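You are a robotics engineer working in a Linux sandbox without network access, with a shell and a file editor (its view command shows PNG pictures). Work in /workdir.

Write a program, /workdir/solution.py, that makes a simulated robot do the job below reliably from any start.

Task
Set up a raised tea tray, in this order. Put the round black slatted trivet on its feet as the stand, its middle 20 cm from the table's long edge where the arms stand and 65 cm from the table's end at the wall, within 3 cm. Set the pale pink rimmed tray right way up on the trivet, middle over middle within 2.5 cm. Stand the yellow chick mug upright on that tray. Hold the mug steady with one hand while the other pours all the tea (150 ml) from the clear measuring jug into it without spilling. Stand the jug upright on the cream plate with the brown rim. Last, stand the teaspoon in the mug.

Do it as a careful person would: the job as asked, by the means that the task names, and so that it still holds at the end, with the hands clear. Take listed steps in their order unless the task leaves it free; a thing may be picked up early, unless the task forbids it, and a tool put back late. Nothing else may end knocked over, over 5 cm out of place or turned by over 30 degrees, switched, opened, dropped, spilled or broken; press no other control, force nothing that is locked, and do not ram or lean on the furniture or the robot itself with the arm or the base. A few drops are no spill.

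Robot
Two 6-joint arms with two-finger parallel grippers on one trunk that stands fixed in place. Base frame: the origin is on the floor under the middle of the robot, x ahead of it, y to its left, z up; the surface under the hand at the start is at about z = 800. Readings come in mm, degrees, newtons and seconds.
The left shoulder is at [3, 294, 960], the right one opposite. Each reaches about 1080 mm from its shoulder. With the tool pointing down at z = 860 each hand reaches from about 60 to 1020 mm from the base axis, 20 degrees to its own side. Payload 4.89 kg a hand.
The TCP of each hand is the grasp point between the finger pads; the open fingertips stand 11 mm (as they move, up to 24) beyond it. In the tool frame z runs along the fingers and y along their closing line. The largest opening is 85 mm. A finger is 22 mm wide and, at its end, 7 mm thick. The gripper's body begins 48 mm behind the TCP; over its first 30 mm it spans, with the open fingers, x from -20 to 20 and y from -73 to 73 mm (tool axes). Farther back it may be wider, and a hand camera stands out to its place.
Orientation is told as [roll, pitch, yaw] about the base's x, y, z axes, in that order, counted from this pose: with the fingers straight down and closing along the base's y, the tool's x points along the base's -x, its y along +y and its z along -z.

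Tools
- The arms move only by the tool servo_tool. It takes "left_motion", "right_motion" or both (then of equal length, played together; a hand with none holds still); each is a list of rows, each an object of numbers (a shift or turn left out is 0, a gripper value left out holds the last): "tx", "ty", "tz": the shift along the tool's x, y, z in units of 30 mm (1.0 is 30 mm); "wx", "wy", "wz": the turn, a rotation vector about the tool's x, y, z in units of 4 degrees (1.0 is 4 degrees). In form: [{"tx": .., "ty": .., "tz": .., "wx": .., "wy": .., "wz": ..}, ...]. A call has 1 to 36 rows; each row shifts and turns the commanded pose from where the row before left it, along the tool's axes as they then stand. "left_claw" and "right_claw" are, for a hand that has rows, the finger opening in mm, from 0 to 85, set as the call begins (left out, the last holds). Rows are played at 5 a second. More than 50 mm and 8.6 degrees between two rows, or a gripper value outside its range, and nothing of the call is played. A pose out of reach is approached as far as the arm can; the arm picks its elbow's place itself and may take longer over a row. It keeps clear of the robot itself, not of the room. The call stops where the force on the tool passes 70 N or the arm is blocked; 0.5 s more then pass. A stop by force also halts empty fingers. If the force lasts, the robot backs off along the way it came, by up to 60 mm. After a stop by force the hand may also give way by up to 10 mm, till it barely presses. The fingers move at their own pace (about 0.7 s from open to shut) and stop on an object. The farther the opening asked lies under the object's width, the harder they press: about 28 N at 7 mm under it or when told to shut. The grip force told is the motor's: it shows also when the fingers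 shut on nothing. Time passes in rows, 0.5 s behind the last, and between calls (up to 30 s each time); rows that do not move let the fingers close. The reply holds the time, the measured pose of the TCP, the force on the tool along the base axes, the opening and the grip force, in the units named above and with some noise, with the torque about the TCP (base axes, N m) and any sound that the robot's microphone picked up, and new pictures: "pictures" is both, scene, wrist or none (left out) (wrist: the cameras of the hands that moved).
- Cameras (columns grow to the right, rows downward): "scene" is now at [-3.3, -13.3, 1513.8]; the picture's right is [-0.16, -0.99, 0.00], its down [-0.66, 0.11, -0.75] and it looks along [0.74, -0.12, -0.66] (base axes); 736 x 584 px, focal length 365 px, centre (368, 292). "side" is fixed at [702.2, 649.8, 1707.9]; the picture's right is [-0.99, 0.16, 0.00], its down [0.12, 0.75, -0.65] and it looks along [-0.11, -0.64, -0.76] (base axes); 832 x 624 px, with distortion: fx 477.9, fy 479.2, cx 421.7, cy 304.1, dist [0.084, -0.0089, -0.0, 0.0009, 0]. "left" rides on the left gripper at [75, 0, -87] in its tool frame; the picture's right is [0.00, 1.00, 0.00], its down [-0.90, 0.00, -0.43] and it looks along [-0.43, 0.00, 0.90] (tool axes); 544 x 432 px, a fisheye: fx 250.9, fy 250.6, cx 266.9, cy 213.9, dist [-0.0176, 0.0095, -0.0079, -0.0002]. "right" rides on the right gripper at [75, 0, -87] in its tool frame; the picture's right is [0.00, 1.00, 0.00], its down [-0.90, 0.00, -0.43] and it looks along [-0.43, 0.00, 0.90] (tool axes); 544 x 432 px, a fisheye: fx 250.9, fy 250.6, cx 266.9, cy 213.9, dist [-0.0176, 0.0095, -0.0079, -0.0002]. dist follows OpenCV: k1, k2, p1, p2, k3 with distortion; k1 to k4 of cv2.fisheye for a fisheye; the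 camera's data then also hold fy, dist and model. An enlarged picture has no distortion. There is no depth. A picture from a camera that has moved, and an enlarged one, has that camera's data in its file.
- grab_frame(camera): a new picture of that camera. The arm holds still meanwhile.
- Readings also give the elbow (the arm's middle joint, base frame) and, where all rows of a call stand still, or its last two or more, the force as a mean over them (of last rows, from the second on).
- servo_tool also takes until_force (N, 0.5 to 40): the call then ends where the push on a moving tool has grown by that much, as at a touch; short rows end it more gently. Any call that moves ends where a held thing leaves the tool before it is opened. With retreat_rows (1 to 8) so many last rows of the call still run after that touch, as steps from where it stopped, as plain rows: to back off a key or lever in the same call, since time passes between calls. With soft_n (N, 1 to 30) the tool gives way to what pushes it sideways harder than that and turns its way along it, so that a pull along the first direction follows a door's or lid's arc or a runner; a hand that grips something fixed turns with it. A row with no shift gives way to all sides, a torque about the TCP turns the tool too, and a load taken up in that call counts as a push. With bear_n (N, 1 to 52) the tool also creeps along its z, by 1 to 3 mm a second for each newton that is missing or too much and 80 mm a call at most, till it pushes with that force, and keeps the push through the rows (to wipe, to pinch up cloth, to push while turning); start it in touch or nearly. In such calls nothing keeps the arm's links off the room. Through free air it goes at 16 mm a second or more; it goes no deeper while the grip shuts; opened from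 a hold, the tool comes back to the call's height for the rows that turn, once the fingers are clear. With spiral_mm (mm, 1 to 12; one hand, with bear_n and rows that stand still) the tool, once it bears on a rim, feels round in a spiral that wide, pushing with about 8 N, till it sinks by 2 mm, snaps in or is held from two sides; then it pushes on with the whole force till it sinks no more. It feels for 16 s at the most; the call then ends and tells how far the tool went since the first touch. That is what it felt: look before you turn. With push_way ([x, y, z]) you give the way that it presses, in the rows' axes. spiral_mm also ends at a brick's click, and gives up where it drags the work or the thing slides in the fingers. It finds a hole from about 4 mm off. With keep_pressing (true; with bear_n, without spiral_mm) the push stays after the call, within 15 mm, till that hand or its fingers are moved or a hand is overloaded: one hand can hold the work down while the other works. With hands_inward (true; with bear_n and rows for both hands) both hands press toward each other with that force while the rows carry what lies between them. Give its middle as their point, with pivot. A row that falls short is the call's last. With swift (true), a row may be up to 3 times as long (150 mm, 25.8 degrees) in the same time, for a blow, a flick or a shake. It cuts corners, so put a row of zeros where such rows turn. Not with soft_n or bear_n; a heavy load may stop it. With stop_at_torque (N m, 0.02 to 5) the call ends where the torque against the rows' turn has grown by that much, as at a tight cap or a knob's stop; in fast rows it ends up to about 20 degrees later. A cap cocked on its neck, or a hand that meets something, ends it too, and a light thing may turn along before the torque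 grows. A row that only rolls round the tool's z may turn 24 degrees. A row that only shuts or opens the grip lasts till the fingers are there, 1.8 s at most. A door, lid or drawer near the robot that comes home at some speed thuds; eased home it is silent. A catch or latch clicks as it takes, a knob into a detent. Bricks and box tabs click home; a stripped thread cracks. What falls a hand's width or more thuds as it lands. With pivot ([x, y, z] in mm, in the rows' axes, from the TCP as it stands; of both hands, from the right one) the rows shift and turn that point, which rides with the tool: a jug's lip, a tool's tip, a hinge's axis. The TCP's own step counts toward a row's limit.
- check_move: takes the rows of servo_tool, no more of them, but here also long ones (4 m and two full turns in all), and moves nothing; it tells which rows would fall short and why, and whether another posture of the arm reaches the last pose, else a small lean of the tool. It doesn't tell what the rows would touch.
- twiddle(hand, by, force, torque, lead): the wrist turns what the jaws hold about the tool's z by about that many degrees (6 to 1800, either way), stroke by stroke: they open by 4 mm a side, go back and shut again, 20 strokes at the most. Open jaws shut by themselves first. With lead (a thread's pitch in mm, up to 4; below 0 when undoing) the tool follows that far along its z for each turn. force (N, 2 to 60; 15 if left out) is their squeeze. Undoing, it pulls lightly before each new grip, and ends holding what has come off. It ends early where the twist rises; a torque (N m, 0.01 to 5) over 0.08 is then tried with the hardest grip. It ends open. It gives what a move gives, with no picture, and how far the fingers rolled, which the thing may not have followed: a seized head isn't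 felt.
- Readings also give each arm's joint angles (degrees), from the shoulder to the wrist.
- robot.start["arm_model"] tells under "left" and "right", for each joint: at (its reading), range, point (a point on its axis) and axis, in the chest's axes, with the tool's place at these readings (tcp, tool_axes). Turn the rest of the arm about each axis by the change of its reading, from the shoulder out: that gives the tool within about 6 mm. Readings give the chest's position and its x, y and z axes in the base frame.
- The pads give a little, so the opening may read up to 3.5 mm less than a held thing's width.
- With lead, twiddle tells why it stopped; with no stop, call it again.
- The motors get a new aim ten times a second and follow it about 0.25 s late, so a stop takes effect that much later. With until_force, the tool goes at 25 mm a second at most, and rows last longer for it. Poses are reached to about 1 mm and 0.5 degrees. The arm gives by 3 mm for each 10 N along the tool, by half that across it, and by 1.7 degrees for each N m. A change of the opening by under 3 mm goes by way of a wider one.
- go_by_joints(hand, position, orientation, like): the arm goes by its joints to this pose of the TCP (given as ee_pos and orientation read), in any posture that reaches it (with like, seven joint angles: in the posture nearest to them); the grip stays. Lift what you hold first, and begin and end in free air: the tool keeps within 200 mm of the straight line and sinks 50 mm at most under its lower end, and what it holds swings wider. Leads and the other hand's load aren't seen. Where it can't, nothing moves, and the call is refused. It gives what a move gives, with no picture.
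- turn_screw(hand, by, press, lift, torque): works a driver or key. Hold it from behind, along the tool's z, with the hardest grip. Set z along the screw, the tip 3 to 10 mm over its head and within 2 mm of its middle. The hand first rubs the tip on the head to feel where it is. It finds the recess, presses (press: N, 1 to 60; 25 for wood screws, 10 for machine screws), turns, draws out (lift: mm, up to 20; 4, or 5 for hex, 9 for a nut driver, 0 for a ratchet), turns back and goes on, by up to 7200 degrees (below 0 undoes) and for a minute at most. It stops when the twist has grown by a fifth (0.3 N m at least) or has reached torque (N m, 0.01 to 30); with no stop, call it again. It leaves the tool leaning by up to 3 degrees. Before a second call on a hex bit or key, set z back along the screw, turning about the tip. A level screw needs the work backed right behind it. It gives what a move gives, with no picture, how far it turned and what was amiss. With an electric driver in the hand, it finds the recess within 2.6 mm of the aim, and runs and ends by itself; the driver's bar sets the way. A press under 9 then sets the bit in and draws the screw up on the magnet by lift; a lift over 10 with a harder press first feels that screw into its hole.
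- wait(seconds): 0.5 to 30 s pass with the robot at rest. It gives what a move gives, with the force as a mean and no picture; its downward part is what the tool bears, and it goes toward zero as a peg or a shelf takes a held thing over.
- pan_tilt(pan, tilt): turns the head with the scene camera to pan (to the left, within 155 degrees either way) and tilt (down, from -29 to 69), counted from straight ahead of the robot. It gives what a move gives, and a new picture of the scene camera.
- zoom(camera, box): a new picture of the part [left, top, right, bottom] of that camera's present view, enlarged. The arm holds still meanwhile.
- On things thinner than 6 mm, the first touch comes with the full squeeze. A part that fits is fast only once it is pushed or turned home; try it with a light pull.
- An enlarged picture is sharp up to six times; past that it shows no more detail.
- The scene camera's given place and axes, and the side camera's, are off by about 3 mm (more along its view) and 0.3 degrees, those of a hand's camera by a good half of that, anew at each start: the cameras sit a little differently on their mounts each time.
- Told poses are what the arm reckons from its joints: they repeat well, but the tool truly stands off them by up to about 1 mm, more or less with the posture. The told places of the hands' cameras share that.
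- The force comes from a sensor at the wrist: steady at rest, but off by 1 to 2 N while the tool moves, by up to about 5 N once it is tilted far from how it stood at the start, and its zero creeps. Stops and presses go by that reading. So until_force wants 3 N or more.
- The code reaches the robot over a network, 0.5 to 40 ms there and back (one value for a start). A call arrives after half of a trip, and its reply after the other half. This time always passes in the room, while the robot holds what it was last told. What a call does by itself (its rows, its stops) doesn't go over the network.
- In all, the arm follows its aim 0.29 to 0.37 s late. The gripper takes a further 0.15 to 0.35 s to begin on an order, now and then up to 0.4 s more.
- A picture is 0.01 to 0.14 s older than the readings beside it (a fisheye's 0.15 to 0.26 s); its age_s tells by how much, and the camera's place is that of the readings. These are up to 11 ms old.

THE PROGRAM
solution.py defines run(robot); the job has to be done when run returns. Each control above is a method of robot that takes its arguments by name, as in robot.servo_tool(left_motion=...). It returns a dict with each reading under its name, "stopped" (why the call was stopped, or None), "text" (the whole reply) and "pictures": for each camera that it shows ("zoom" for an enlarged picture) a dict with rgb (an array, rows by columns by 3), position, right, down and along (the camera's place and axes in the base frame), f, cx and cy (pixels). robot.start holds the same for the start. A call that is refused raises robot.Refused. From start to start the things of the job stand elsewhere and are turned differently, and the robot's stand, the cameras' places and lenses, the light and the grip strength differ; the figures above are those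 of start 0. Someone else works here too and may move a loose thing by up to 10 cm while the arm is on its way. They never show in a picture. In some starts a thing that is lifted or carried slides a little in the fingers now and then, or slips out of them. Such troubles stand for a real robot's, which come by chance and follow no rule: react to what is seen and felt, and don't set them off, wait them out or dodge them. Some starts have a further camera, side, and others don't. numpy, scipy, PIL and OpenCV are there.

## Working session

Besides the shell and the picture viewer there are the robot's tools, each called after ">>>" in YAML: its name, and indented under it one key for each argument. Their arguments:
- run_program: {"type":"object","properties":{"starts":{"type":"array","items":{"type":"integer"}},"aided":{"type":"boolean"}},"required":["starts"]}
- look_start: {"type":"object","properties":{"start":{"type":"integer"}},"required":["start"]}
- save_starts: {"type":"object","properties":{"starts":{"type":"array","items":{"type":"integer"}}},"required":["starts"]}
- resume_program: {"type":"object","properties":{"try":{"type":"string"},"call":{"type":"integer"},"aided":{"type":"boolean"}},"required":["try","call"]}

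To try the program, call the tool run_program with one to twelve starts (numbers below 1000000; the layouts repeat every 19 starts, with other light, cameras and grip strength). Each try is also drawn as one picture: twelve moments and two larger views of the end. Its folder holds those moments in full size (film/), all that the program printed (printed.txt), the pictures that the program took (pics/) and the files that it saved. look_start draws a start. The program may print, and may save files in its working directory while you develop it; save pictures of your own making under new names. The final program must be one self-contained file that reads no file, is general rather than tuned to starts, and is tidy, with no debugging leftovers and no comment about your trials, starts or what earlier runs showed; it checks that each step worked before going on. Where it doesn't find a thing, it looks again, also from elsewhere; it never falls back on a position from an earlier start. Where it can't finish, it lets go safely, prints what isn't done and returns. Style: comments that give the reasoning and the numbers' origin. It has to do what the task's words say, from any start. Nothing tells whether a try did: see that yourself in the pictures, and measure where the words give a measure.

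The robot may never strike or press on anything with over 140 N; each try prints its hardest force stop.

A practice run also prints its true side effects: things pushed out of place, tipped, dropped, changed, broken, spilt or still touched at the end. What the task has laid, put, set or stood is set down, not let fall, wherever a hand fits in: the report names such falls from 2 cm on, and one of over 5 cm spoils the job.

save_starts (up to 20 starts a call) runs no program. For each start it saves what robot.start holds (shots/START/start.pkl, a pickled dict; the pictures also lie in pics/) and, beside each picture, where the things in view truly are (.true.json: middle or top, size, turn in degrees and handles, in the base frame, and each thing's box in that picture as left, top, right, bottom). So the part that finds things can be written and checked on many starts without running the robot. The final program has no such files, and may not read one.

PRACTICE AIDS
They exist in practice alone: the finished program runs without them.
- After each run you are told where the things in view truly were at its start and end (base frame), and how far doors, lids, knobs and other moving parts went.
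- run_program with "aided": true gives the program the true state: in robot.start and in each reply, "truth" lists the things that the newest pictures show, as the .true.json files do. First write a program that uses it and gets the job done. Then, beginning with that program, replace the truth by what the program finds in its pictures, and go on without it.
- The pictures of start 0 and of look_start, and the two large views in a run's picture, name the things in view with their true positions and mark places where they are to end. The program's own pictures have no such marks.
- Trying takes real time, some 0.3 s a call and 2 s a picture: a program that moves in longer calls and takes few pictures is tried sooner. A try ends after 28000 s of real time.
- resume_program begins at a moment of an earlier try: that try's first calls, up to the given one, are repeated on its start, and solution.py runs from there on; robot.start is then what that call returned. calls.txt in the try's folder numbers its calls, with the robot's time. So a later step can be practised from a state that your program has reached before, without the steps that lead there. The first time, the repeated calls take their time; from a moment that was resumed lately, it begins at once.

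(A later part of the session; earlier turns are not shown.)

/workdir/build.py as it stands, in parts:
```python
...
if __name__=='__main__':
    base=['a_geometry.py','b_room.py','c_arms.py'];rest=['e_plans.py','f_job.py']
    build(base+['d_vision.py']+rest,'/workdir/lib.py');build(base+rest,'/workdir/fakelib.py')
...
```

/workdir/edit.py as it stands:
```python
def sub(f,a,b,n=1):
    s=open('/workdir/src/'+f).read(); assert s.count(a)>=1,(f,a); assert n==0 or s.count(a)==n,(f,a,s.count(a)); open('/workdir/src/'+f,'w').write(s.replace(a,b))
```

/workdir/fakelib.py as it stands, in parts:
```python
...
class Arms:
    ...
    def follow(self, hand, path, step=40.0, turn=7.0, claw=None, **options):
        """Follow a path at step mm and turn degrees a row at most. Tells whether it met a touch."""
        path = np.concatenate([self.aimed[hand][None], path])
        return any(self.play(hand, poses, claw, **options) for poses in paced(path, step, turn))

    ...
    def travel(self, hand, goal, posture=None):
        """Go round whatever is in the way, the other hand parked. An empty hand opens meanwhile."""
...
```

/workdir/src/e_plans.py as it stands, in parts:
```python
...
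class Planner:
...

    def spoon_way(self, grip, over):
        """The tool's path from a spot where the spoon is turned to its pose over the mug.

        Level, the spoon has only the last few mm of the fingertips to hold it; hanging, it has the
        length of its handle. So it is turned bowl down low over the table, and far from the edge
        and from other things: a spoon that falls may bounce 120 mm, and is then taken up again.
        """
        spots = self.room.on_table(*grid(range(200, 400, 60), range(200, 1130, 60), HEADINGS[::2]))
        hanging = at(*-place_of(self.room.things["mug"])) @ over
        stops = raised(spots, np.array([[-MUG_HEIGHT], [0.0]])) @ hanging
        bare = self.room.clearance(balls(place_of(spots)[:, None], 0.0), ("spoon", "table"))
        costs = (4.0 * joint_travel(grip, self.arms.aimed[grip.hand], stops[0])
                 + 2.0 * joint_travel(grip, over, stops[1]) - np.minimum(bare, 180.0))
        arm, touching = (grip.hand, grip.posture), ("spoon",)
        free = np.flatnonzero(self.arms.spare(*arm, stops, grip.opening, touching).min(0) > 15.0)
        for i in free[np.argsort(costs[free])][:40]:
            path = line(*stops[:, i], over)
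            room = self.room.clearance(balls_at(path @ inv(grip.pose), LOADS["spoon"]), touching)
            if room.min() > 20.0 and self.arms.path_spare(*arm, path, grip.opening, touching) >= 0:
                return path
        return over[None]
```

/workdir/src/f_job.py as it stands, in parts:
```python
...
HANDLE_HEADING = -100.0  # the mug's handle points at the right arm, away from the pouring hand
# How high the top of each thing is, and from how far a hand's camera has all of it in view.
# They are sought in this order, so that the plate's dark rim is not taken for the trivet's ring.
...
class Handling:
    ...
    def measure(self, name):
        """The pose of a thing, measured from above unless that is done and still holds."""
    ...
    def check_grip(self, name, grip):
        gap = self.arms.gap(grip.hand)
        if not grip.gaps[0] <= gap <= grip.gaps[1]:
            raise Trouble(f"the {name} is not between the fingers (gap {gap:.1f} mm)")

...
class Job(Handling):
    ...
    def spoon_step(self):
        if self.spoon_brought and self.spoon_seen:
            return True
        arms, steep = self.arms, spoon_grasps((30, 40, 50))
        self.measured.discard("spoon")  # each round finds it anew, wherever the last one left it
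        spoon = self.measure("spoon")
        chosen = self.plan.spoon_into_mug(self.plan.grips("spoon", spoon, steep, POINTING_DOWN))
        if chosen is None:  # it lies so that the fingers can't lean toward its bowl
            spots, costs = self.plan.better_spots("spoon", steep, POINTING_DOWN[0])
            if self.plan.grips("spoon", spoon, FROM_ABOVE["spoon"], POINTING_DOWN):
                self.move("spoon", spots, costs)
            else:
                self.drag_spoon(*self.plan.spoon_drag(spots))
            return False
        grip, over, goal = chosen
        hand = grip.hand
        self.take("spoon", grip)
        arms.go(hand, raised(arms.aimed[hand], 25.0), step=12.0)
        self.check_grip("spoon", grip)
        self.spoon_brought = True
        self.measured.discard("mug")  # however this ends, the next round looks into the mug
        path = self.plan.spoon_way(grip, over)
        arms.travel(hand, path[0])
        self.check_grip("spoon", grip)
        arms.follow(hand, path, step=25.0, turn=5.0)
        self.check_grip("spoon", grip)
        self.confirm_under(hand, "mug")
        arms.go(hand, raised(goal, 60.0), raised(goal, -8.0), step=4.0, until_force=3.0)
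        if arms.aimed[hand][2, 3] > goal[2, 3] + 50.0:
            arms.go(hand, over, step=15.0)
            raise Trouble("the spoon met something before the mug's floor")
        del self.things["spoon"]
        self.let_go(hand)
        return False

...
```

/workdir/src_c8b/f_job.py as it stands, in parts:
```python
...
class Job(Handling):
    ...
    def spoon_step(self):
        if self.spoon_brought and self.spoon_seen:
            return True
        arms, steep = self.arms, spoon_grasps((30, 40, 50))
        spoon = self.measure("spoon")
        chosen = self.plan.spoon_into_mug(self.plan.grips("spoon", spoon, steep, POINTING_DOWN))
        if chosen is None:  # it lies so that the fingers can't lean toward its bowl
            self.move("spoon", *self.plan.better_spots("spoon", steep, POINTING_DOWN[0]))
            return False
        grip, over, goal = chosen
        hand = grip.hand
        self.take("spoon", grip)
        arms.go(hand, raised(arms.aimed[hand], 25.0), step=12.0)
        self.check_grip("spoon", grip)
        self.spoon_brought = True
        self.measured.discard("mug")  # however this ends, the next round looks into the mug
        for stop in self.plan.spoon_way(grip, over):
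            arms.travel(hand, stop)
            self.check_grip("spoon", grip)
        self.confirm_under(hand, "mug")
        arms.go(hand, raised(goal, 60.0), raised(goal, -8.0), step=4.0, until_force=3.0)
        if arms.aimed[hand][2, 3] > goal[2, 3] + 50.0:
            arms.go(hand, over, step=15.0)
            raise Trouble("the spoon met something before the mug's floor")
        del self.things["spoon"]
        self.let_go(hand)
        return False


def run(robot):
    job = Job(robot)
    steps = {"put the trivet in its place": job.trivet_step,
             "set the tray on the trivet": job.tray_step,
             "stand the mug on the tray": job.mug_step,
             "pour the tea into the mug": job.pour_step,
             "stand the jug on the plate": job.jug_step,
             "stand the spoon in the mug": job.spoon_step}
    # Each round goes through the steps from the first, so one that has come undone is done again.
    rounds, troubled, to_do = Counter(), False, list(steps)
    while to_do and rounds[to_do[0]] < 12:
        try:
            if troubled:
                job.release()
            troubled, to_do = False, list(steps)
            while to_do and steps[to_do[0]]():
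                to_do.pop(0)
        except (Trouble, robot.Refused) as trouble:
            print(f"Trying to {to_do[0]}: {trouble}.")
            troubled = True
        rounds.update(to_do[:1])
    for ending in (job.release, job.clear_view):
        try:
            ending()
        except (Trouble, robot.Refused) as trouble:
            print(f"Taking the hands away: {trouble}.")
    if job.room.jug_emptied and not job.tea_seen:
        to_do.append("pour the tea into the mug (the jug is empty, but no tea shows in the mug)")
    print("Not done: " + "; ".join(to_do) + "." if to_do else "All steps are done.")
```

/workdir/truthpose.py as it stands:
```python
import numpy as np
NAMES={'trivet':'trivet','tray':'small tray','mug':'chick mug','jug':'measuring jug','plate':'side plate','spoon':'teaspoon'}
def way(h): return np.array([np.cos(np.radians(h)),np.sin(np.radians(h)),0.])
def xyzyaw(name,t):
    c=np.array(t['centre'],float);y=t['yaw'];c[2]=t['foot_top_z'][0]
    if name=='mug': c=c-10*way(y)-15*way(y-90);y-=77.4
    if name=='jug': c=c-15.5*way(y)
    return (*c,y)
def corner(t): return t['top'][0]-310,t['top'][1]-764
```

```bash
cd /workdir; n=$(grep -n "small tray" runs/036_start9/log.txt | awk -F: '$1>600' | head -1 | cut -d: -f1); grep -n "small tray" runs/036_start9/log.txt | head -20 | cut -c1-120;  sed -n "$((n-45)),$((n+8))p" runs/036_start9/log.txt | cut -c1-230
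```

```text
3:        small tray ([535.0, -295.0, 810.0], 90.0, 0, [800.0, 820.0])
71:        small tray ([531.0, -295.0, 810.0], 90.0, 0, [800.0, 820.0])
73:        small tray ([531.0, -295.0, 820.0], 90.0, 4, [801.0, 838.0])
76:        small tray ([629.0, 16.0, 845.0], 75.0, 5, [826.0, 864.0])
80:        small tray ([629.0, 16.0, 844.0], 75.0, 5, [825.0, 864.0])
85:        small tray ([628.0, 16.0, 828.0], 75.0, 0, [818.0, 838.0])
821:        small tray ([640.0, -42.0, 829.0], 63.0, 2, [813.0, 845.0])
825:        small tray ([641.0, -42.0, 828.0], 63.0, 0, [818.0, 838.0])
837:        small tray ([640.0, -44.0, 832.0], 63.0, 8, [798.0, 866.0])
841:        small tray ([661.0, -116.0, 824.0], 65.0, 5, [798.0, 849.0])
874:        small tray ([661.0, -116.0, 824.0], 65.0, 5, [798.0, 850.0])
880:        small tray ([661.0, -116.0, 824.0], 65.0, 5, [798.0, 849.0])
886:        small tray ([660.0, -117.0, 826.0], 65.0, 7, [799.0, 853.0])
895:        small tray ([660.0, -117.0, 826.0], 65.0, 7, [799.0, 852.0])
899:        small tray ([660.0, -117.0, 825.0], 65.0, 6, [799.0, 851.0])
905:        small tray ([661.0, -117.0, 824.0], 65.0, 5, [798.0, 849.0])
936:        small tray ([662.0, -117.0, 824.0], 66.0, 5, [799.0, 850.0])
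940:        small tray ([662.0, -117.0, 824.0], 66.0, 5, [798.0, 849.0])
945:        small tray ([663.0, -117.0, 824.0], 66.0, 5, [798.0, 849.0])
951:        small tray ([669.0, -120.0, 823.0], 66.0, 5, [798.0, 848.0])
      ## locate spoon None
457 1065.2 spoon>measure>look_down>travel r n9 [827.6, -208.3, 935.3] [0.1, 15.4, 149.8] F[-0.3, 0.5, -1.0] M[-0.12, -0.06, 0.05] gap 84.8 0.1
458 1065.2 spoon>measure>look_down>from_hand
      ## locate spoon None
459 1070.0 spoon>measure>look_down>travel r n15 [548.5, 43.1, 934.9] [0.0, 15.4, 149.8] F[0.1, 0.9, -1.0] M[-0.16, 0.0, 0.04] gap 84.8 0.1
460 1070.0 spoon>measure>look_down>from_hand
      ## locate spoon None
461 1074.0 spoon>measure>look_down>travel r n12 [828.4, 41.8, 934.7] [0.0, 15.4, 149.8] F[0.2, 0.6, -0.8] M[-0.14, 0.03, 0.04] gap 84.8 0.0
462 1074.0 spoon>measure>look_down>from_hand
      ## locate spoon None
463 1078.2 spoon>measure>look_down>travel r n12 [543.1, 268.9, 934.9] [0.2, 15.7, 179.6] F[0.2, 0.3, -0.1] M[-0.05, 0.03, 0.04] gap 84.8 0.1
464 1078.2 spoon>measure>look_down>from_hand
      ## locate spoon None
465 1085.7 spoon>measure>look_down>travel>park>travel r n29 [299.6, -347.0, 1268.8] [0.0, -0.3, -0.1] F[0.3, 0.2, -0.4] M[-0.04, 0.06, 0.07] gap 84.8 0.0
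466 1090.8 spoon>measure>look_down>travel l n22 [842.7, 224.5, 933.7] [-0.6, 14.9, -120.1] F[0.1, 0.5, -0.2] M[-0.06, 0.0, 0.02] gap 85.3 0.2
467 1090.8 spoon>measure>look_down>from_hand
      ## locate spoon None
468 1094.6 spoon>measure>look_down>travel l n11 [611.9, 475.1, 935.4] [-0.9, 15.5, -60.3] F[0.7, 0.4, -0.8] M[0.01, 0.11, 0.04] gap 85.3 0.1
469 1094.6 spoon>measure>look_down>from_hand
      ## locate spoon None
470 1098.7 spoon>measure>look_down>travel l n12 [867.1, 468.1, 931.9] [-0.9, 15.2, -90.0] F[0.2, 0.3, 0.3] M[-0.02, 0.02, 0.02] gap 85.3 0.1
471 1098.7 spoon>measure>look_down>from_hand
      ## locate spoon None
472 1104.6 spoon>measure>look_down>travel l n21 [593.4, -105.2, 964.5] [0.2, 15.0, 179.9] F[0.7, 0.4, 0.8] M[-0.05, 0.12, 0.0] gap 85.3 0.1
473 1104.6 spoon>measure>look_down>from_hand
      ## locate spoon None
474 1112.1 spoon>measure>places_to_look>search>clear_view>park>travel l n29 [300.9, 451.4, 1272.6] [-0.1, 0.4, -0.2] F[0.8, 0.2, 0.7] M[0.01, 0.12, 0.02] gap 85.3 0.0
475 1113.8 spoon>measure>places_to_look>search>from_head
476 1113.8 spoon>measure>places_to_look>search>from_head
477 1115.2 spoon>measure>places_to_look>search>from_head
478 1115.2 spoon>measure>places_to_look>search>from_head
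479 1116.7 spoon>measure>places_to_look>search>from_head
480 1116.7 spoon>measure>places_to_look>search>from_head
      ## locate spoon 0.40 at [647.2, -110.9, 827.1] yaw 100.2 err 28.7 mm 153.2 deg
      ## locate spoon None
      ## locate spoon None
481 1123.8 spoon>measure>look_down>travel r n18 [648.0, -59.9, 961.8] [0.1, 15.6, 89.7] F[0.8, 0.1, -0.8] M[-0.06, 0.1, 0.04] gap 84.8 0.1
482 1123.8 spoon>measure>look_down>from_hand
      ## locate spoon 0.40 at [641.1, -85.1, 827.7] yaw -58.5 err 4.2 mm -5.5 deg
      ## recheck tray [0.52 0.  ] True False known at [626.7, 14.0, 818.0] yaw 75.0 err 2.5 mm 0.0 deg
483 1127.4 spoon>drag_spoon>travel r n6 [663.3, -114.7, 935.8] [-2.2, -10.1, 91.5] F[-1.0, -0.7, -0.3] M[0.04, -0.15, 0.03] gap 84.8 0.0
484 1130.7 spoon>drag_spoon>set_fingers r n8 [663.3, -114.7, 935.9] [-2.2, -10.1, 91.5] F[-1.2, -0.4, -0.3] M[0.0, -0.17, 0.02] gap 0.0 27.8
485 1135.9 spoon>drag_spoon>feel r n23 [664.5, -114.7, 859.5] [-2.2, -10.1, 91.5] F[-0.6, -0.5, -0.2] M[0.04, -0.12, 0.04] gap 0.0 28.2 STOP stopped in row 23 (right hand): touch
        teaspoon ([637.0, -83.0, 850.0], -53.0, 37, [810.0, 890.0])
486 1140.4 spoon>drag_spoon r n19 [645.4, -192.3, 847.6] [-2.3, -10.2, 91.5] F[-0.7, 2.3, 0.7] M[0.06, -0.1, 0.03] gap 0.0 27.8
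        small tray ([640.0, -42.0, 829.0], 63.0, 2, [813.0, 845.0])
        chick mug ([634.0, -69.0, 878.0], -44.0, 2, [818.0, 939.0])
        teaspoon ([626.0, -142.0, 849.0], -64.0, 31, [808.0, 891.0])
487 1142.5 spoon>drag_spoon r n7 [645.7, -193.0, 917.7] [-2.2, -10.1, 91.5] F[-0.7, -0.6, 0.0] M[0.03, -0.11, 0.03] gap 0.0 28.3
        small tray ([641.0, -42.0, 828.0], 63.0, 0, [818.0, 838.0])
        chick mug ([633.0, -68.0, 878.0], -44.0, 0, [821.0, 935.0])
        teaspoon ([626.0, -141.0, 852.0], -65.0, 29, [812.0, 891.0])
488 1144.5 spoon>measure>look_down>travel r n6 [622.5, -114.0, 964.2] [0.0, 15.3, 90.3] F[0.6, -0.4, -1.0] M[-0.01, 0.08, 0.03] gap 85.3 0.0
489 1144.5 spoon>measure>look_down>from_hand
```

```bash
cd /workdir; for s in 4 8; do echo == $s; n=$(grep -n "small tray" runs/036_start$s/log.txt | awk -F: '$1>240' | head -1 | cut -d: -f1); sed -n "$((n-24)),$((n+12))p" runs/036_start$s/log.txt | cut -c1-200; done
```

```text
== 4
206  486.5 spoon>measure>look_down>from_hand
      ## locate spoon 0.42 at [726.2, 2.4, 838.0] yaw -89.6 err 44.2 mm 99.4 deg
207  492.3 spoon>move>take>close_on>travel r n12 [726.4, 19.6, 933.4] [-0.4, 40.0, -89.8] F[1.1, -0.6, 1.8] M[-0.09, 0.12, 0.06] gap 85.2 0.0
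208  495.6 spoon>move>take>close_on>set_fingers r n8 [726.4, 19.5, 933.4] [-0.4, 40.0, -89.8] F[1.0, -0.3, 1.7] M[-0.1, 0.1, 0.07] gap 27.9 0.0
209  495.6 spoon>move>take>close_on>reach_for>from_hand
      ## recheck spoon [0.35 0.37] True False known at [726.2, 2.4, 838.0] yaw -89.6 err 44.2 mm 99.4 deg
210  499.1 spoon>move>take>close_on>reach_for>feel r n11 [725.8, 20.3, 898.0] [-0.4, 40.0, -89.7] F[0.0, -0.3, 1.9] M[-0.15, 0.0, -0.01] gap 27.9 0.0
211  499.1 spoon>move>take>close_on>reach_for>from_hand
      ## recheck spoon [0.33 0.37] False False known at [726.2, 2.4, 838.0] yaw -89.6 err 44.2 mm 99.4 deg
212  501.9 spoon>move>take>close_on>set_fingers r n8 [725.9, 20.3, 897.9] [-0.4, 40.0, -89.8] F[0.1, -0.4, 1.8] M[-0.13, 0.01, -0.01] gap 27.9 0.1
213  503.6 spoon>move>take>close_on r n5 [726.2, 20.4, 933.2] [-0.5, 39.9, -89.8] F[0.3, -0.6, 1.6] M[-0.09, 0.06, 0.01] gap 27.9 0.1
214  505.4 spoon>measure>look_down>travel r n5 [726.6, -77.3, 984.0] [0.2, 27.7, -90.0] F[-0.1, -0.2, 1.1] M[-0.05, -0.02, -0.02] gap 85.2 0.0
215  505.4 spoon>measure>look_down>from_hand
      ## locate spoon 0.40 at [727.1, -2.5, 838.0] yaw -88.9 err 43.3 mm 100.1 deg
216  510.0 spoon>move>take>close_on>travel r n5 [726.9, 14.9, 933.1] [-0.3, 39.7, -89.0] F[-0.6, -1.2, 2.0] M[-0.05, -0.09, -0.07] gap 85.2 0.2
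217  513.3 spoon>move>take>close_on>set_fingers r n8 [727.1, 14.7, 933.0] [-0.1, 39.8, -88.9] F[0.1, -0.5, 1.3] M[-0.06, 0.01, 0.0] gap 27.9 0.1
218  513.3 spoon>move>take>close_on>reach_for>from_hand
219  516.2 spoon>move>take>close_on>reach_for>feel r n11 [726.9, 14.7, 898.3] [-0.1, 39.8, -88.9] F[-0.5, -0.9, 1.6] M[-0.06, -0.06, -0.04] gap 27.9 0.0
220  516.2 spoon>move>take>close_on>reach_for>from_hand
221  518.8 spoon>move>take>close_on>reach_for>feel r n9 [726.7, 15.3, 871.0] [-0.1, 39.8, -88.9] F[-0.4, 0.1, 2.1] M[-0.24, -0.04, -0.06] gap 27.9 0.2
222  518.8 spoon>move>take>close_on>reach_for>from_hand
223  520.9 spoon>move>take>close_on>feel r n7 [726.9, 15.4, 854.4] [-0.1, 39.8, -88.9] F[-0.4, -1.2, 1.9] M[-0.06, -0.05, -0.04] gap 27.9 0.0
224  522.2 spoon>move>take>close_on r n3 [726.8, 15.3, 855.3] [-0.1, 39.8, -88.9] F[-0.2, -1.1, 1.7] M[-0.05, -0.01, -0.03] gap 27.9 0.1
225  524.9 spoon>move>take>close_on>set_fingers r n8 [727.1, 15.3, 855.3] [-0.5, 39.8, -89.5] F[0.7, -0.7, 1.7] M[0.01, 0.1, -0.25] gap 4.7 28.2
        small tray ([627.0, 70.0, 828.0], 89.0, 0, [818.0, 838.0])
        chick mug ([638.0, 59.0, 878.0], 1.0, 0, [821.0, 935.0])
        teaspoon ([682.0, -16.0, 836.0], 170.0, 12, [816.0, 857.0])
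226  526.8 spoon>move>take r n6 [727.0, 15.4, 872.5] [-0.6, 39.7, -89.5] F[-1.2, -0.1, -1.5] M[-0.08, 0.1, -0.23] gap 4.0 27.4
        small tray ([627.0, 69.0, 836.0], 90.0, 5, [816.0, 856.0])
        chick mug ([634.0, 58.0, 887.0], 2.0, 5, [824.0, 950.0])
        teaspoon ([682.0, -17.0, 850.0], 171.0, 15, [824.0, 875.0])
      @@ spoon off [14.0, -45.0, -4.0] tilt 15 (supposed 1) gap 4.0 low 824.0
227  531.5 spoon>move>set_down>carry r n20 [645.4, -190.3, 855.0] [0.0, 40.0, -31.3] F[0.5, -0.4, 1.8] M[-0.07, -0.15, -0.02] gap 0.0 24.2 STOP stopped in row 20 (right hand): the held thing left the 
        small tray ([530.0, -185.0, 810.0], 117.0, 0, [800.0, 820.0])
        chick mug ([494.0, -196.0, 860.0], 37.0, 0, [803.0, 917.0])
        teaspoon ([542.0, -276.0, 810.0], -169.0, 5, [802.0, 818.0])
      @@ spoon off [-62.0, -127.0, -26.0] tilt 5 (supposed 0) gap 0.0 low 802.0
== 8
282  608.9 spoon>measure>places_to_look>search>from_head
283  608.9 spoon>measure>places_to_look>search>from_head
284  610.4 spoon>measure>places_to_look>search>from_head
285  610.4 spoon>measure>places_to_look>search>from_head
      ## locate spoon 0.39 at [771.1, -136.4, 841.7] yaw 96.1 err 16.2 mm -25.9 deg
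      ## locate spoon 0.46 at [772.0, -40.9, 828.5] yaw -114.6 err 90.2 mm 123.4 deg
      ## locate spoon None
286  617.3 spoon>measure>look_down>travel r n18 [752.6, -100.9, 1006.5] [20.4, 2.8, -26.8] F[-1.8, 1.2, -0.8] M[-0.09, -0.28, -0.11] gap 85.3 0.0
287  617.3 spoon>measure>look_down>from_hand
      ## locate spoon 0.50 at [774.2, -48.3, 827.8] yaw -91.5 err 82.5 mm 146.5 deg
288  627.0 spoon>measure>look_down>travel r n3 [754.3, -108.8, 1005.6] [20.4, 2.8, -26.8] F[-1.4, 1.5, -0.5] M[-0.15, -0.19, -0.08] gap 85.3 0.0
289  627.0 spoon>measure>look_down>from_hand
      ## locate spoon 0.46 at [778.7, -35.5, 818.0] yaw -93.4 err 94.8 mm 144.6 deg
290  629.8 spoon>measure>look_down>travel r n3 [759.2, -95.7, 996.0] [20.4, 2.8, -26.8] F[-1.9, 1.2, -0.7] M[-0.08, -0.27, -0.1] gap 85.3 0.1
291  629.8 spoon>measure>look_down>from_hand
      ## locate spoon 0.46 at [780.2, -41.6, 837.2] yaw -89.7 err 88.6 mm 148.3 deg
292  632.7 spoon>measure>look_down>travel r n3 [760.6, -102.8, 1015.2] [20.5, 2.7, -26.8] F[-1.5, 1.2, -0.9] M[-0.11, -0.21, -0.11] gap 85.3 0.1
293  632.7 spoon>measure>look_down>from_hand
      ## locate spoon 0.45 at [771.9, -34.2, 838.0] yaw -93.4 err 96.9 mm 144.6 deg
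294  636.1 spoon>drag_spoon>travel r n6 [768.8, -77.3, 939.7] [0.1, 20.1, -33.6] F[-0.7, 1.3, 0.2] M[-0.14, -0.1, 0.03] gap 85.3 0.2
295  639.8 spoon>drag_spoon>set_fingers r n8 [768.8, -77.4, 939.7] [0.1, 20.1, -33.6] F[-0.9, 1.0, -0.2] M[-0.1, -0.13, 0.0] gap 0.0 20.0
296  645.1 spoon>drag_spoon>feel r n23 [767.7, -76.9, 856.9] [0.1, 20.1, -33.6] F[-0.8, 1.5, 0.2] M[-0.18, -0.11, 0.03] gap 0.0 20.1
        teaspoon ([785.0, -130.0, 837.0], 122.0, 11, [816.0, 858.0])
297  649.6 spoon>drag_spoon r n19 [765.6, -156.7, 848.5] [0.2, 20.2, -33.6] F[-1.5, 2.7, 1.1] M[-0.1, -0.1, 0.0] gap 0.0 20.3
        small tray ([709.0, -19.0, 830.0], 78.0, 3, [812.0, 848.0])
        chick mug ([720.0, -38.0, 879.0], -41.0, 3, [818.0, 940.0])
        teaspoon ([776.0, -197.0, 837.0], 115.0, 43, [806.0, 868.0])
298  651.7 spoon>drag_spoon r n7 [766.6, -157.9, 917.6] [0.1, 20.1, -33.6] F[-0.8, 1.2, -0.7] M[-0.12, -0.09, 0.0] gap 0.0 20.5
        small tray ([709.0, -19.0, 828.0], 78.0, 0, [818.0, 838.0])
        chick mug ([718.0, -36.0, 878.0], -41.0, 0, [821.0, 935.0])
        teaspoon ([776.0, -193.0, 837.0], 113.0, 10, [817.0, 857.0])
299  653.6 spoon>measure>look_down>travel r n6 [778.8, -200.6, 1006.6] [24.3, 14.0, -23.5] F[-2.1, 1.5, -0.8] M[-0.1, -0.24, -0.15] gap 85.3 0.0
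300  653.6 spoon>measure>look_down>from_hand
      ## locate spoon 0.50 at [781.3, -187.1, 800.0] yaw 114.8 err 8.0 mm 1.8 deg
301  656.3 spoon>measure>look_down>travel r n5 [789.7, -273.0, 968.6] [24.4, 14.1, -23.5] F[-2.1, 1.3, -0.5] M[-0.08, -0.26, -0.14] gap 85.3 0.0
302  656.3 spoon>measure>look_down>from_hand
      ## locate spoon 0.56 at [781.4, -181.6, 800.0] yaw 116.2 err 12.6 mm 3.2 deg
```

```bash
cd /workdir; for d in runs/036_*; do echo "== $d"; grep -B8 -A3 "drag_spoon r n[0-9]* .*gap" $d/log.txt | grep -E "locate spoon [0-9]|teaspoon|small tray|drag_spoon r n[12][0-9]" | cut -c1-130; done | head -120
```

```text
== runs/036_start0
== runs/036_start1
== runs/036_start10
== runs/036_start13
== runs/036_start17
== runs/036_start2
      ## locate spoon 0.49 at [743.8, -195.2, 800.0] yaw -158.2 err 2.2 mm -0.2 deg
        teaspoon ([744.0, -193.0, 807.0], -158.0, 13, [796.0, 818.0])
190  449.1 spoon>drag_spoon r n19 [680.4, -296.1, 827.0] [0.0, 44.9, -68.2] F[2.4, 2.8, 4.8] M[0.16, 0.37, 0.09] gap 0.0 32.0
        teaspoon ([721.0, -265.0, 812.0], -159.0, 28, [793.0, 831.0])
        teaspoon ([720.0, -262.0, 807.0], -157.0, 13, [797.0, 818.0])
== runs/036_start3
== runs/036_start4
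      ## locate spoon 0.38 at [622.0, 24.8, 818.0] yaw -0.4 err 75.8 mm -171.4 deg
        teaspoon ([686.0, -16.0, 837.0], 171.0, 16, [815.0, 858.0])
201  476.5 spoon>drag_spoon r n19 [616.0, -49.7, 846.1] [0.0, -45.2, 89.5] F[-1.6, 1.7, 3.8] M[-0.12, -0.06, -0.1] gap 0.0 21.1
        teaspoon ([686.0, -16.0, 837.0], 171.0, 15, [815.0, 858.0])
      ## locate spoon 0.45 at [722.4, 0.6, 839.0] yaw -90.4 err 40.1 mm 98.6 deg
== runs/036_start6
== runs/036_start7
== runs/036_start8
      ## locate spoon 0.46 at [780.2, -41.6, 837.2] yaw -89.7 err 88.6 mm 148.3 deg
      ## locate spoon 0.45 at [771.9, -34.2, 838.0] yaw -93.4 err 96.9 mm 144.6 deg
        teaspoon ([785.0, -130.0, 837.0], 122.0, 11, [816.0, 858.0])
297  649.6 spoon>drag_spoon r n19 [765.6, -156.7, 848.5] [0.2, 20.2, -33.6] F[-1.5, 2.7, 1.1] M[-0.1, -0.1, 0.0] gap 0.0 20.3
        small tray ([709.0, -19.0, 830.0], 78.0, 3, [812.0, 848.0])
        teaspoon ([776.0, -197.0, 837.0], 115.0, 43, [806.0, 868.0])
        small tray ([709.0, -19.0, 828.0], 78.0, 0, [818.0, 838.0])
        teaspoon ([776.0, -193.0, 837.0], 113.0, 10, [817.0, 857.0])
== runs/036_start9
      ## locate spoon 0.40 at [641.1, -85.1, 827.7] yaw -58.5 err 4.2 mm -5.5 deg
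        teaspoon ([637.0, -83.0, 850.0], -53.0, 37, [810.0, 890.0])
486 1140.4 spoon>drag_spoon r n19 [645.4, -192.3, 847.6] [-2.3, -10.2, 91.5] F[-0.7, 2.3, 0.7] M[0.06, -0.1, 0.03] gap 0.0 27.8
        small tray ([640.0, -42.0, 829.0], 63.0, 2, [813.0, 845.0])
        teaspoon ([626.0, -142.0, 849.0], -64.0, 31, [808.0, 891.0])
        small tray ([641.0, -42.0, 828.0], 63.0, 0, [818.0, 838.0])
        teaspoon ([626.0, -141.0, 852.0], -65.0, 29, [812.0, 891.0])
      ## locate spoon 0.38 at [687.0, -155.4, 800.0] yaw -123.0 err 62.6 mm -58.0 deg
        small tray ([640.0, -44.0, 832.0], 63.0, 8, [798.0, 866.0])
        teaspoon ([630.0, -145.0, 840.0], -63.0, 50, [793.0, 887.0])
495 1163.3 spoon>drag_spoon r n19 [687.8, -265.3, 831.6] [0.0, -20.3, 87.3] F[-2.1, 2.3, 5.0] M[0.08, -0.23, 0.01] gap 0.0 24.9
        small tray ([661.0, -116.0, 824.0], 65.0, 5, [798.0, 849.0])
        teaspoon ([656.0, -219.0, 839.0], -64.0, 53, [792.0, 886.0])
        teaspoon ([654.0, -219.0, 837.0], -63.0, 48, [792.0, 881.0])
```

```bash
cd /workdir; cp -r src src_c9_rim; for f in a_geometry b_room c_arms d_vision e_plans f_job; do cp src_c8b/$f.py src/; done; python - <<'E'
from edit import sub
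new=open('src_c9_rim/e_plans.py').read(); old=open('src/e_plans.py').read()
open('src/e_plans.py','w').write(old[:old.index("    def spoon_way(")]+new[new.index("    def spoon_way("):])
sub('f_job.py','''        for stop in self.plan.spoon_way(grip, over):
            arms.travel(hand, stop)
            self.check_grip("spoon", grip)
''','''        path = self.plan.spoon_way(grip, over)
        arms.travel(hand, path[0])
        self.check_grip("spoon", grip)
        arms.follow(hand, path, step=25.0, turn=5.0)
        self.check_grip("spoon", grip)
''')
sub('f_job.py','''        spoon = self.measure("spoon")''','''        self.measured.discard("spoon")  # each round finds it anew, in case the last look misled
        spoon = self.measure("spoon")''')
sub('f_job.py','rounds[to_do[0]] < 12','rounds[to_do[0]] < MOST_ROUNDS')
sub('f_job.py','''# How high the top of each''','''MOST_ROUNDS = 20  # spent on one step; a thing that slips out again and again takes two each time
# How high the top of each''')
E
diff -r src src_c8b; python build.py final; python lint.py; bash fk.sh 0 19
```

```text
diff -r src/e_plans.py src_c8b/e_plans.py
292c292
<         """The tool's path from a spot where the spoon is turned to its pose over the mug.
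---
>         """The tool's stops on the way from where the spoon lay to its pose over the mug.
304,311c304,306
<         arm, touching = (grip.hand, grip.posture), ("spoon",)
<         free = np.flatnonzero(self.arms.spare(*arm, stops, grip.opening, touching).min(0) > 15.0)
<         for i in free[np.argsort(costs[free])][:40]:
<             path = line(*stops[:, i], over)
<             room = self.room.clearance(balls_at(path @ inv(grip.pose), LOADS["spoon"]), touching)
<             if room.min() > 20.0 and self.arms.path_spare(*arm, path, grip.opening, touching) >= 0:
<                 return path
<         return over[None]
---
>         spare = self.arms.spare(grip.hand, grip.posture, stops, grip.opening, ("spoon",)).min(0)
>         costs[spare <= 15.0] = np.inf
>         return [*stops[:, costs.argmin()], over] if np.isfinite(costs.min()) else [over]
diff -r src/f_job.py src_c8b/f_job.py
7d6
< MOST_ROUNDS = 20  # spent on one step; a thing that slips out again and again takes two each time
378d376
<         self.measured.discard("spoon")  # each round finds it anew, in case the last look misled
391,395c389,391
<         path = self.plan.spoon_way(grip, over)
<         arms.travel(hand, path[0])
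<         self.check_grip("spoon", grip)
<         arms.follow(hand, path, step=25.0, turn=5.0)
<         self.check_grip("spoon", grip)
---
>         for stop in self.plan.spoon_way(grip, over):
>             arms.travel(hand, stop)
>             self.check_grip("spoon", grip)
416c412
<     while to_do and rounds[to_do[0]] < MOST_ROUNDS:
---
>     while to_do and rounds[to_do[0]] < 12:
Only in src: z_fault2.py
Only in src: z_resume.py
1700 lines; longest 100 ; dev marks 0
ok 19 of 19
```

```bash
cd /workdir; cp solution.py cand_v3.py; rm -rf src_c9; cp -r src src_c9
```

```text
(no output)
```

>>> run_program:
  starts: [198,199,200,201,202,203,204,205,206,207,208,209]

```text
start 198: the program ran to its end; ended at 408 s after 175 calls; force stops 0; side effects: none; picture: runs/037_start198/film.png
truly, at the start (base frame, mm): trivet middle [595.0, 264.0, 809.0], turned -91.0 degrees; back table top [790.0, 134.0, 800.0], turned 90.0 degrees; small tray middle [580.0, -257.0, 810.0], turned 90.0 degrees; chick mug middle [715.0, -544.0, 857.0], turned -135.0 degrees; measuring jug middle [939.0, -129.0, 872.0], turned 21.0 degrees; side plate middle [812.0, 259.0, 809.0], turned 175.0 degrees; teaspoon middle [829.0, -369.0, 807.0], turned 145.0 degrees
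truly, at the end (base frame, mm): trivet middle [678.0, 21.0, 809.0], turned -91.0 degrees; back table top [790.0, 134.0, 800.0], turned 90.0 degrees; small tray middle [680.0, 19.0, 828.0], turned 90.0 degrees; chick mug middle [683.0, 10.0, 878.0], turned -21.0 degrees; measuring jug middle [812.0, 268.0, 877.0], turned 70.0 degrees; side plate middle [812.0, 259.0, 809.0], turned 175.0 degrees; teaspoon middle [694.0, 21.0, 892.0], turned 156.0 degrees
truly, parts that move: lamp head turns from -30 (shut) to 50 (open) degrees: -0.4 at the start, -0.4 to -0.4 on the way, -0.4 at the end; lamp button slides from 0 (shut) to 2 (open) mm: -0 at the start, -0 to -0 on the way, -0 at the end; thermometer button slides from 0 (shut) to 2 (open) mm: -0 at the start, -0 to -0 on the way, -0 at the end
All steps are done.

start 199: the program ran to its end; ended at 371 s after 158 calls; force stops 0; side effects: none; picture: runs/037_start199/film.png
truly, at the start (base frame, mm): trivet middle [657.0, 91.0, 809.0], turned 82.0 degrees; back table top [740.0, 134.0, 800.0], turned 90.0 degrees; small tray middle [535.0, -295.0, 810.0], turned 90.0 degrees; chick mug middle [828.0, -500.0, 857.0], turned -58.0 degrees; measuring jug middle [868.0, 57.0, 872.0], turned 88.0 degrees; side plate middle [884.0, 390.0, 809.0], turned 66.0 degrees; teaspoon middle [904.0, -261.0, 807.0], turned 21.0 degrees
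truly, at the end (base frame, mm): trivet middle [636.0, 24.0, 809.0], turned 79.0 degrees; back table top [740.0, 134.0, 800.0], turned 90.0 degrees; small tray middle [635.0, 24.0, 828.0], turned 90.0 degrees; chick mug middle [636.0, 2.0, 878.0], turned -24.0 degrees; measuring jug middle [879.0, 404.0, 877.0], turned 106.0 degrees; side plate middle [884.0, 390.0, 809.0], turned 66.0 degrees; teaspoon middle [643.0, 10.0, 892.0], turned 132.0 degrees
truly, parts that move: thermometer button slides from 0 (shut) to 2 (open) mm: -0 at the start, -0 to -0 on the way, -0 at the end; lamp head turns from -30 (shut) to 50 (open) degrees: -0.4 at the start, -0.4 to -0.4 on the way, -0.4 at the end; lamp button slides from 0 (shut) to 2 (open) mm: -0 at the start, -0 to -0 on the way, -0 at the end
Trying to stand the spoon in the mug: the right arm stopped: stopped in row 4 (right hand): the held thing left the tool; the commanded pose is now the measured one.
All steps are done.

start 200: the program ran to its end; ended at 428 s after 175 calls; force stops 0; side effects: none; picture: runs/037_start200/film.png
truly, at the start (base frame, mm): trivet middle [547.0, 257.0, 809.0], turned -57.0 degrees; back table top [740.0, 184.0, 800.0], turned 90.0 degrees; small tray middle [566.0, -302.0, 810.0], turned 90.0 degrees; chick mug middle [842.0, -384.0, 857.0], turned -149.0 degrees; measuring jug middle [914.0, 61.0, 872.0], turned 161.0 degrees; side plate middle [933.0, 330.0, 809.0], turned 83.0 degrees; teaspoon middle [805.0, -160.0, 807.0], turned 118.0 degrees
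truly, at the end (base frame, mm): trivet middle [630.0, 73.0, 809.0], turned -57.0 degrees; back table top [740.0, 184.0, 800.0], turned 90.0 degrees; small tray middle [630.0, 75.0, 828.0], turned 90.0 degrees; chick mug middle [640.0, 66.0, 878.0], turned -9.0 degrees; measuring jug middle [933.0, 341.0, 877.0], turned 107.0 degrees; side plate middle [933.0, 330.0, 809.0], turned 83.0 degrees; teaspoon middle [648.0, 82.0, 892.0], turned 159.0 degrees
truly, parts that move: lamp head turns from -30 (shut) to 50 (open) degrees: -0.4 at the start, -0.4 to -0.4 on the way, -0.4 at the end; lamp button slides from 0 (shut) to 2 (open) mm: -0 at the start, -0 to -0 on the way, -0 at the end; thermometer button slides from 0 (shut) to 2 (open) mm: -0 at the start, -0 to -0 on the way, -0 at the end
All steps are done.

start 201: the program ran to its end; ended at 447 s after 185 calls; force stops 0; side effects: none; picture: runs/037_start201/film.png
truly, at the start (base frame, mm): trivet middle [469.0, 171.0, 809.0], turned 21.0 degrees; back table top [690.0, 84.0, 800.0], turned 90.0 degrees; small tray middle [477.0, -347.0, 810.0], turned 90.0 degrees; chick mug middle [704.0, -540.0, 857.0], turned 178.0 degrees; measuring jug middle [813.0, -22.0, 872.0], turned -35.0 degrees; side plate middle [818.0, 346.0, 809.0], turned -17.0 degrees; teaspoon middle [699.0, -363.0, 807.0], turned 151.0 degrees
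truly, at the end (base frame, mm): trivet middle [578.0, -23.0, 809.0], turned 21.0 degrees; back table top [690.0, 84.0, 800.0], turned 90.0 degrees; small tray middle [577.0, -24.0, 828.0], turned 105.0 degrees; chick mug middle [574.0, -37.0, 878.0], turned -20.0 degrees; measuring jug middle [811.0, 360.0, 877.0], turned 120.0 degrees; side plate middle [818.0, 346.0, 809.0], turned -17.0 degrees; teaspoon middle [584.0, -25.0, 892.0], turned 142.0 degrees
truly, parts that move: lamp head turns from -30 (shut) to 50 (open) degrees: -0.4 at the start, -0.4 to -0.4 on the way, -0.4 at the end; lamp button slides from 0 (shut) to 2 (open) mm: -0 at the start, -0 to -0 on the way, -0 at the end; thermometer button slides from 0 (shut) to 2 (open) mm: -0 at the start, -0 to -0 on the way, -0 at the end
Trying to set the tray on the trivet: the tray is no longer seen where it was.
All steps are done.

start 202: the program ran to its end; ended at 424 s after 182 calls; force stops 0; side effects: none; picture: runs/037_start202/film.png
truly, at the start (base frame, mm): trivet middle [518.0, 154.0, 809.0], turned -80.0 degrees; back table top [740.0, 134.0, 800.0], turned 90.0 degrees; small tray middle [712.0, -259.0, 810.0], turned 90.0 degrees; chick mug middle [957.0, -369.0, 857.0], turned -14.0 degrees; measuring jug middle [887.0, -7.0, 872.0], turned -20.0 degrees; side plate middle [856.0, 269.0, 809.0], turned 24.0 degrees; teaspoon middle [957.0, -161.0, 807.0], turned 156.0 degrees; lamp head middle [952.0, -452.0, 1135.0], turned to -0.4 degrees (shut -30.0, open 50.0)
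truly, at the end (base frame, mm): trivet middle [628.0, 23.0, 809.0], turned -82.0 degrees; back table top [740.0, 134.0, 800.0], turned 90.0 degrees; small tray middle [632.0, 26.0, 828.0], turned 90.0 degrees; chick mug middle [634.0, 3.0, 878.0], turned -24.0 degrees; measuring jug middle [862.0, 279.0, 877.0], turned 76.0 degrees; side plate middle [856.0, 269.0, 809.0], turned 24.0 degrees; teaspoon middle [644.0, 24.0, 891.0], turned -165.0 degrees
truly, parts that move: lamp head turns from -30 (shut) to 50 (open) degrees: -0.4 at the start, -0.4 to -0.4 on the way, -0.4 at the end; lamp button slides from 0 (shut) to 2 (open) mm: -0 at the start, -0 to -0 on the way, -0 at the end; thermometer button slides from 0 (shut) to 2 (open) mm: -0 at the start, -0 to -0 on the way, -0 at the end
Trying to stand the mug on the tray: the mug is no longer seen where it was.
All steps are done.

start 203: the program ran to its end; ended at 385 s after 159 calls; force stops 0; side effects: none; picture: runs/037_start203/film.png
truly, at the start (base frame, mm): trivet middle [535.0, 310.0, 809.0], turned -10.0 degrees; back table top [690.0, 134.0, 800.0], turned 90.0 degrees; small tray middle [518.0, -248.0, 810.0], turned 90.0 degrees; chick mug middle [852.0, -380.0, 857.0], turned 7.0 degrees; measuring jug middle [892.0, 67.0, 872.0], turned 5.0 degrees; side plate middle [839.0, 308.0, 809.0], turned 30.0 degrees; teaspoon middle [724.0, -240.0, 807.0], turned -85.0 degrees
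truly, at the end (base frame, mm): trivet middle [573.0, 18.0, 809.0], turned -13.0 degrees; back table top [690.0, 134.0, 800.0], turned 90.0 degrees; small tray middle [572.0, 19.0, 828.0], turned 90.0 degrees; chick mug middle [570.0, -1.0, 878.0], turned -24.0 degrees; measuring jug middle [835.0, 325.0, 877.0], turned 106.0 degrees; side plate middle [839.0, 308.0, 809.0], turned 30.0 degrees; teaspoon middle [578.0, 29.0, 892.0], turned -134.0 degrees
truly, parts that move: lamp head turns from -30 (shut) to 50 (open) degrees: -0.4 at the start, -0.4 to -0.4 on the way, -0.4 at the end; lamp button slides from 0 (shut) to 2 (open) mm: -0 at the start, -0 to -0 on the way, -0 at the end; thermometer button slides from 0 (shut) to 2 (open) mm: -0 at the start, -0 to -0 on the way, -0 at the end
All steps are done.

start 204: the program ran to its end; ended at 446 s after 188 calls; force stops 0; side effects: none; picture: runs/037_start204/film.png
truly, at the start (base frame, mm): trivet middle [618.0, 180.0, 809.0], turned -114.0 degrees; back table top [740.0, 84.0, 800.0], turned 90.0 degrees; small tray middle [548.0, -357.0, 810.0], turned 90.0 degrees; chick mug middle [815.0, -448.0, 857.0], turned 34.0 degrees; measuring jug middle [900.0, -40.0, 872.0], turned 110.0 degrees; side plate middle [936.0, 375.0, 809.0], turned 75.0 degrees; teaspoon middle [895.0, -242.0, 807.0], turned -132.0 degrees
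truly, at the end (base frame, mm): trivet middle [629.0, -27.0, 809.0], turned -111.0 degrees; back table top [740.0, 84.0, 800.0], turned 90.0 degrees; small tray middle [633.0, -27.0, 828.0], turned 90.0 degrees; chick mug middle [640.0, -48.0, 878.0], turned -22.0 degrees; measuring jug middle [931.0, 387.0, 877.0], turned 120.0 degrees; side plate middle [936.0, 375.0, 809.0], turned 75.0 degrees; teaspoon middle [647.0, -15.0, 892.0], turned -121.0 degrees
truly, parts that move: lamp head turns from -30 (shut) to 50 (open) degrees: -0.4 at the start, -0.4 to -0.4 on the way, -0.4 at the end; lamp button slides from 0 (shut) to 2 (open) mm: -0 at the start, -0 to -0 on the way, -0 at the end; thermometer button slides from 0 (shut) to 2 (open) mm: -0 at the start, -0 to -0 on the way, -0 at the end
Trying to set the tray on the trivet: the tray is no longer seen where it was.
All steps are done.

start 205: the program ran to its end; ended at 420 s after 174 calls; force stops 0; side effects: none; picture: runs/037_start205/film.png
truly, at the start (base frame, mm): trivet middle [554.0, 104.0, 809.0], turned 24.0 degrees; back table top [690.0, 134.0, 800.0], turned 90.0 degrees; small tray middle [528.0, -375.0, 810.0], turned 90.0 degrees; chick mug middle [741.0, -547.0, 857.0], turned 6.0 degrees; measuring jug middle [803.0, 110.0, 872.0], turned -98.0 degrees; side plate middle [810.0, 341.0, 809.0], turned -68.0 degrees; teaspoon middle [780.0, -318.0, 807.0], turned 163.0 degrees
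truly, at the end (base frame, mm): trivet middle [586.0, 17.0, 809.0], turned 23.0 degrees; back table top [690.0, 134.0, 800.0], turned 90.0 degrees; small tray middle [586.0, 23.0, 828.0], turned 90.0 degrees; chick mug middle [588.0, 4.0, 878.0], turned -24.0 degrees; measuring jug middle [810.0, 355.0, 877.0], turned 91.0 degrees; side plate middle [810.0, 341.0, 809.0], turned -68.0 degrees; teaspoon middle [590.0, 40.0, 893.0], turned -104.0 degrees
truly, parts that move: lamp head turns from -30 (shut) to 50 (open) degrees: -0.4 at the start, -0.4 to -0.4 on the way, -0.4 at the end; lamp button slides from 0 (shut) to 2 (open) mm: -0 at the start, -0 to -0 on the way, -0 at the end; thermometer button slides from 0 (shut) to 2 (open) mm: -0 at the start, -0 to -0 on the way, -0 at the end
All steps are done.

start 206: the program ran to its end; ended at 432 s after 176 calls; force stops 0; side effects: none; picture: runs/037_start206/film.png
truly, at the start (base frame, mm): trivet middle [694.0, 277.0, 809.0], turned -176.0 degrees; back table top [790.0, 134.0, 800.0], turned 90.0 degrees; small tray middle [600.0, -284.0, 810.0], turned 90.0 degrees; chick mug middle [886.0, -494.0, 857.0], turned -120.0 degrees; measuring jug middle [918.0, -191.0, 872.0], turned 85.0 degrees; side plate middle [936.0, 372.0, 809.0], turned 42.0 degrees; teaspoon middle [747.0, -324.0, 807.0], turned 77.0 degrees
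truly, at the end (base frame, mm): trivet middle [678.0, 25.0, 809.0], turned -180.0 degrees; back table top [790.0, 134.0, 800.0], turned 90.0 degrees; small tray middle [677.0, 27.0, 828.0], turned 90.0 degrees; chick mug middle [676.0, 18.0, 878.0], turned -12.0 degrees; measuring jug middle [935.0, 384.0, 877.0], turned 91.0 degrees; side plate middle [936.0, 372.0, 809.0], turned 42.0 degrees; teaspoon middle [683.0, 24.0, 893.0], turned 145.0 degrees
truly, parts that move: thermometer button slides from 0 (shut) to 2 (open) mm: -0 at the start, -0 to -0 on the way, -0 at the end; lamp head turns from -30 (shut) to 50 (open) degrees: -0.4 at the start, -0.4 to -0.4 on the way, -0.4 at the end; lamp button slides from 0 (shut) to 2 (open) mm: -0 at the start, -0 to -0 on the way, -0 at the end
All steps are done.

start 207: the program ran to its end; ended at 389 s after 160 calls; force stops 0; side effects: none; picture: runs/037_start207/film.png
truly, at the start (base frame, mm): trivet middle [657.0, 95.0, 809.0], turned 79.0 degrees; back table top [740.0, 84.0, 800.0], turned 90.0 degrees; small tray middle [622.0, -425.0, 810.0], turned 90.0 degrees; chick mug middle [861.0, -437.0, 857.0], turned -178.0 degrees; measuring jug middle [878.0, 34.0, 872.0], turned -180.0 degrees; side plate middle [908.0, 347.0, 809.0], turned -87.0 degrees; teaspoon middle [944.0, -174.0, 807.0], turned 53.0 degrees
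truly, at the end (base frame, mm): trivet middle [625.0, -31.0, 809.0], turned 79.0 degrees; back table top [740.0, 84.0, 800.0], turned 90.0 degrees; small tray middle [626.0, -24.0, 828.0], turned 90.0 degrees; chick mug middle [631.0, -41.0, 878.0], turned -28.0 degrees; measuring jug middle [896.0, 340.0, 877.0], turned -124.0 degrees; side plate middle [907.0, 347.0, 809.0], turned -88.0 degrees; teaspoon middle [645.0, -30.0, 892.0], turned 150.0 degrees
truly, parts that move: thermometer button slides from 0 (shut) to 2 (open) mm: -0 at the start, -0 to -0 on the way, -0 at the end; lamp head turns from -30 (shut) to 50 (open) degrees: -0.4 at the start, -0.4 to -0.4 on the way, -0.4 at the end; lamp button slides from 0 (shut) to 2 (open) mm: -0 at the start, -0 to -0 on the way, -0 at the end
All steps are done.

start 208: the program ran to its end; ended at 422 s after 174 calls; force stops 0; side effects: none; picture: runs/037_start208/film.png
truly, at the start (base frame, mm): trivet middle [552.0, 60.0, 809.0], turned -113.0 degrees; back table top [740.0, 84.0, 800.0], turned 90.0 degrees; small tray middle [662.0, -400.0, 810.0], turned 90.0 degrees; chick mug middle [891.0, -390.0, 857.0], turned -88.0 degrees; measuring jug middle [905.0, -28.0, 872.0], turned -64.0 degrees; side plate middle [837.0, 257.0, 809.0], turned -80.0 degrees; teaspoon middle [915.0, -239.0, 807.0], turned 158.0 degrees; lamp head middle [952.0, -502.0, 1135.0], turned to -0.4 degrees (shut -30.0, open 50.0)
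truly, at the end (base frame, mm): trivet middle [630.0, -22.0, 809.0], turned -115.0 degrees; back table top [740.0, 84.0, 800.0], turned 90.0 degrees; small tray middle [627.0, -19.0, 828.0], turned 90.0 degrees; chick mug middle [627.0, -39.0, 878.0], turned -29.0 degrees; measuring jug middle [833.0, 275.0, 877.0], turned 105.0 degrees; side plate middle [837.0, 257.0, 809.0], turned -80.0 degrees; teaspoon middle [639.0, -15.0, 891.0], turned -164.0 degrees
truly, parts that move: lamp head turns from -30 (shut) to 50 (open) degrees: -0.4 at the start, -0.4 to -0.4 on the way, -0.4 at the end; lamp button slides from 0 (shut) to 2 (open) mm: -0 at the start, -0 to -0 on the way, -0 at the end; thermometer button slides from 0 (shut) to 2 (open) mm: -0 at the start, -0 to -0 on the way, -0 at the end
All steps are done.

start 209: the program ran to its end; ended at 425 s after 184 calls; force stops 0; side effects: none; picture: runs/037_start209/film.png
truly, at the start (base frame, mm): trivet middle [508.0, 70.0, 809.0], turned -96.0 degrees; back table top [740.0, 134.0, 800.0], turned 90.0 degrees; small tray middle [579.0, -463.0, 810.0], turned 90.0 degrees; chick mug middle [819.0, -469.0, 857.0], turned 176.0 degrees; measuring jug middle [893.0, 63.0, 872.0], turned -176.0 degrees; side plate middle [822.0, 307.0, 809.0], turned 27.0 degrees; teaspoon middle [838.0, -85.0, 807.0], turned -176.0 degrees
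truly, at the end (base frame, mm): trivet middle [628.0, 19.0, 809.0], turned -109.0 degrees; back table top [740.0, 134.0, 800.0], turned 90.0 degrees; small tray middle [629.0, 23.0, 828.0], turned 90.0 degrees; chick mug middle [629.0, 3.0, 878.0], turned -29.0 degrees; measuring jug middle [819.0, 324.0, 877.0], turned 107.0 degrees; side plate middle [822.0, 307.0, 809.0], turned 27.0 degrees; teaspoon middle [642.0, 20.0, 891.0], turned -178.0 degrees
truly, parts that move: lamp head turns from -30 (shut) to 50 (open) degrees: -0.4 at the start, -0.4 to -0.4 on the way, -0.4 at the end; lamp button slides from 0 (shut) to 2 (open) mm: -0 at the start, -0 to -0 on the way, -0 at the end; thermometer button slides from 0 (shut) to 2 (open) mm: -0 at the start, -0 to -0 on the way, -0 at the end
Trying to put the trivet in its place: the trivet is no longer seen where it was.
All steps are done.
```

```bash
cd /workdir; cp solution.py good_v3.py
```

```text
(no output)
```

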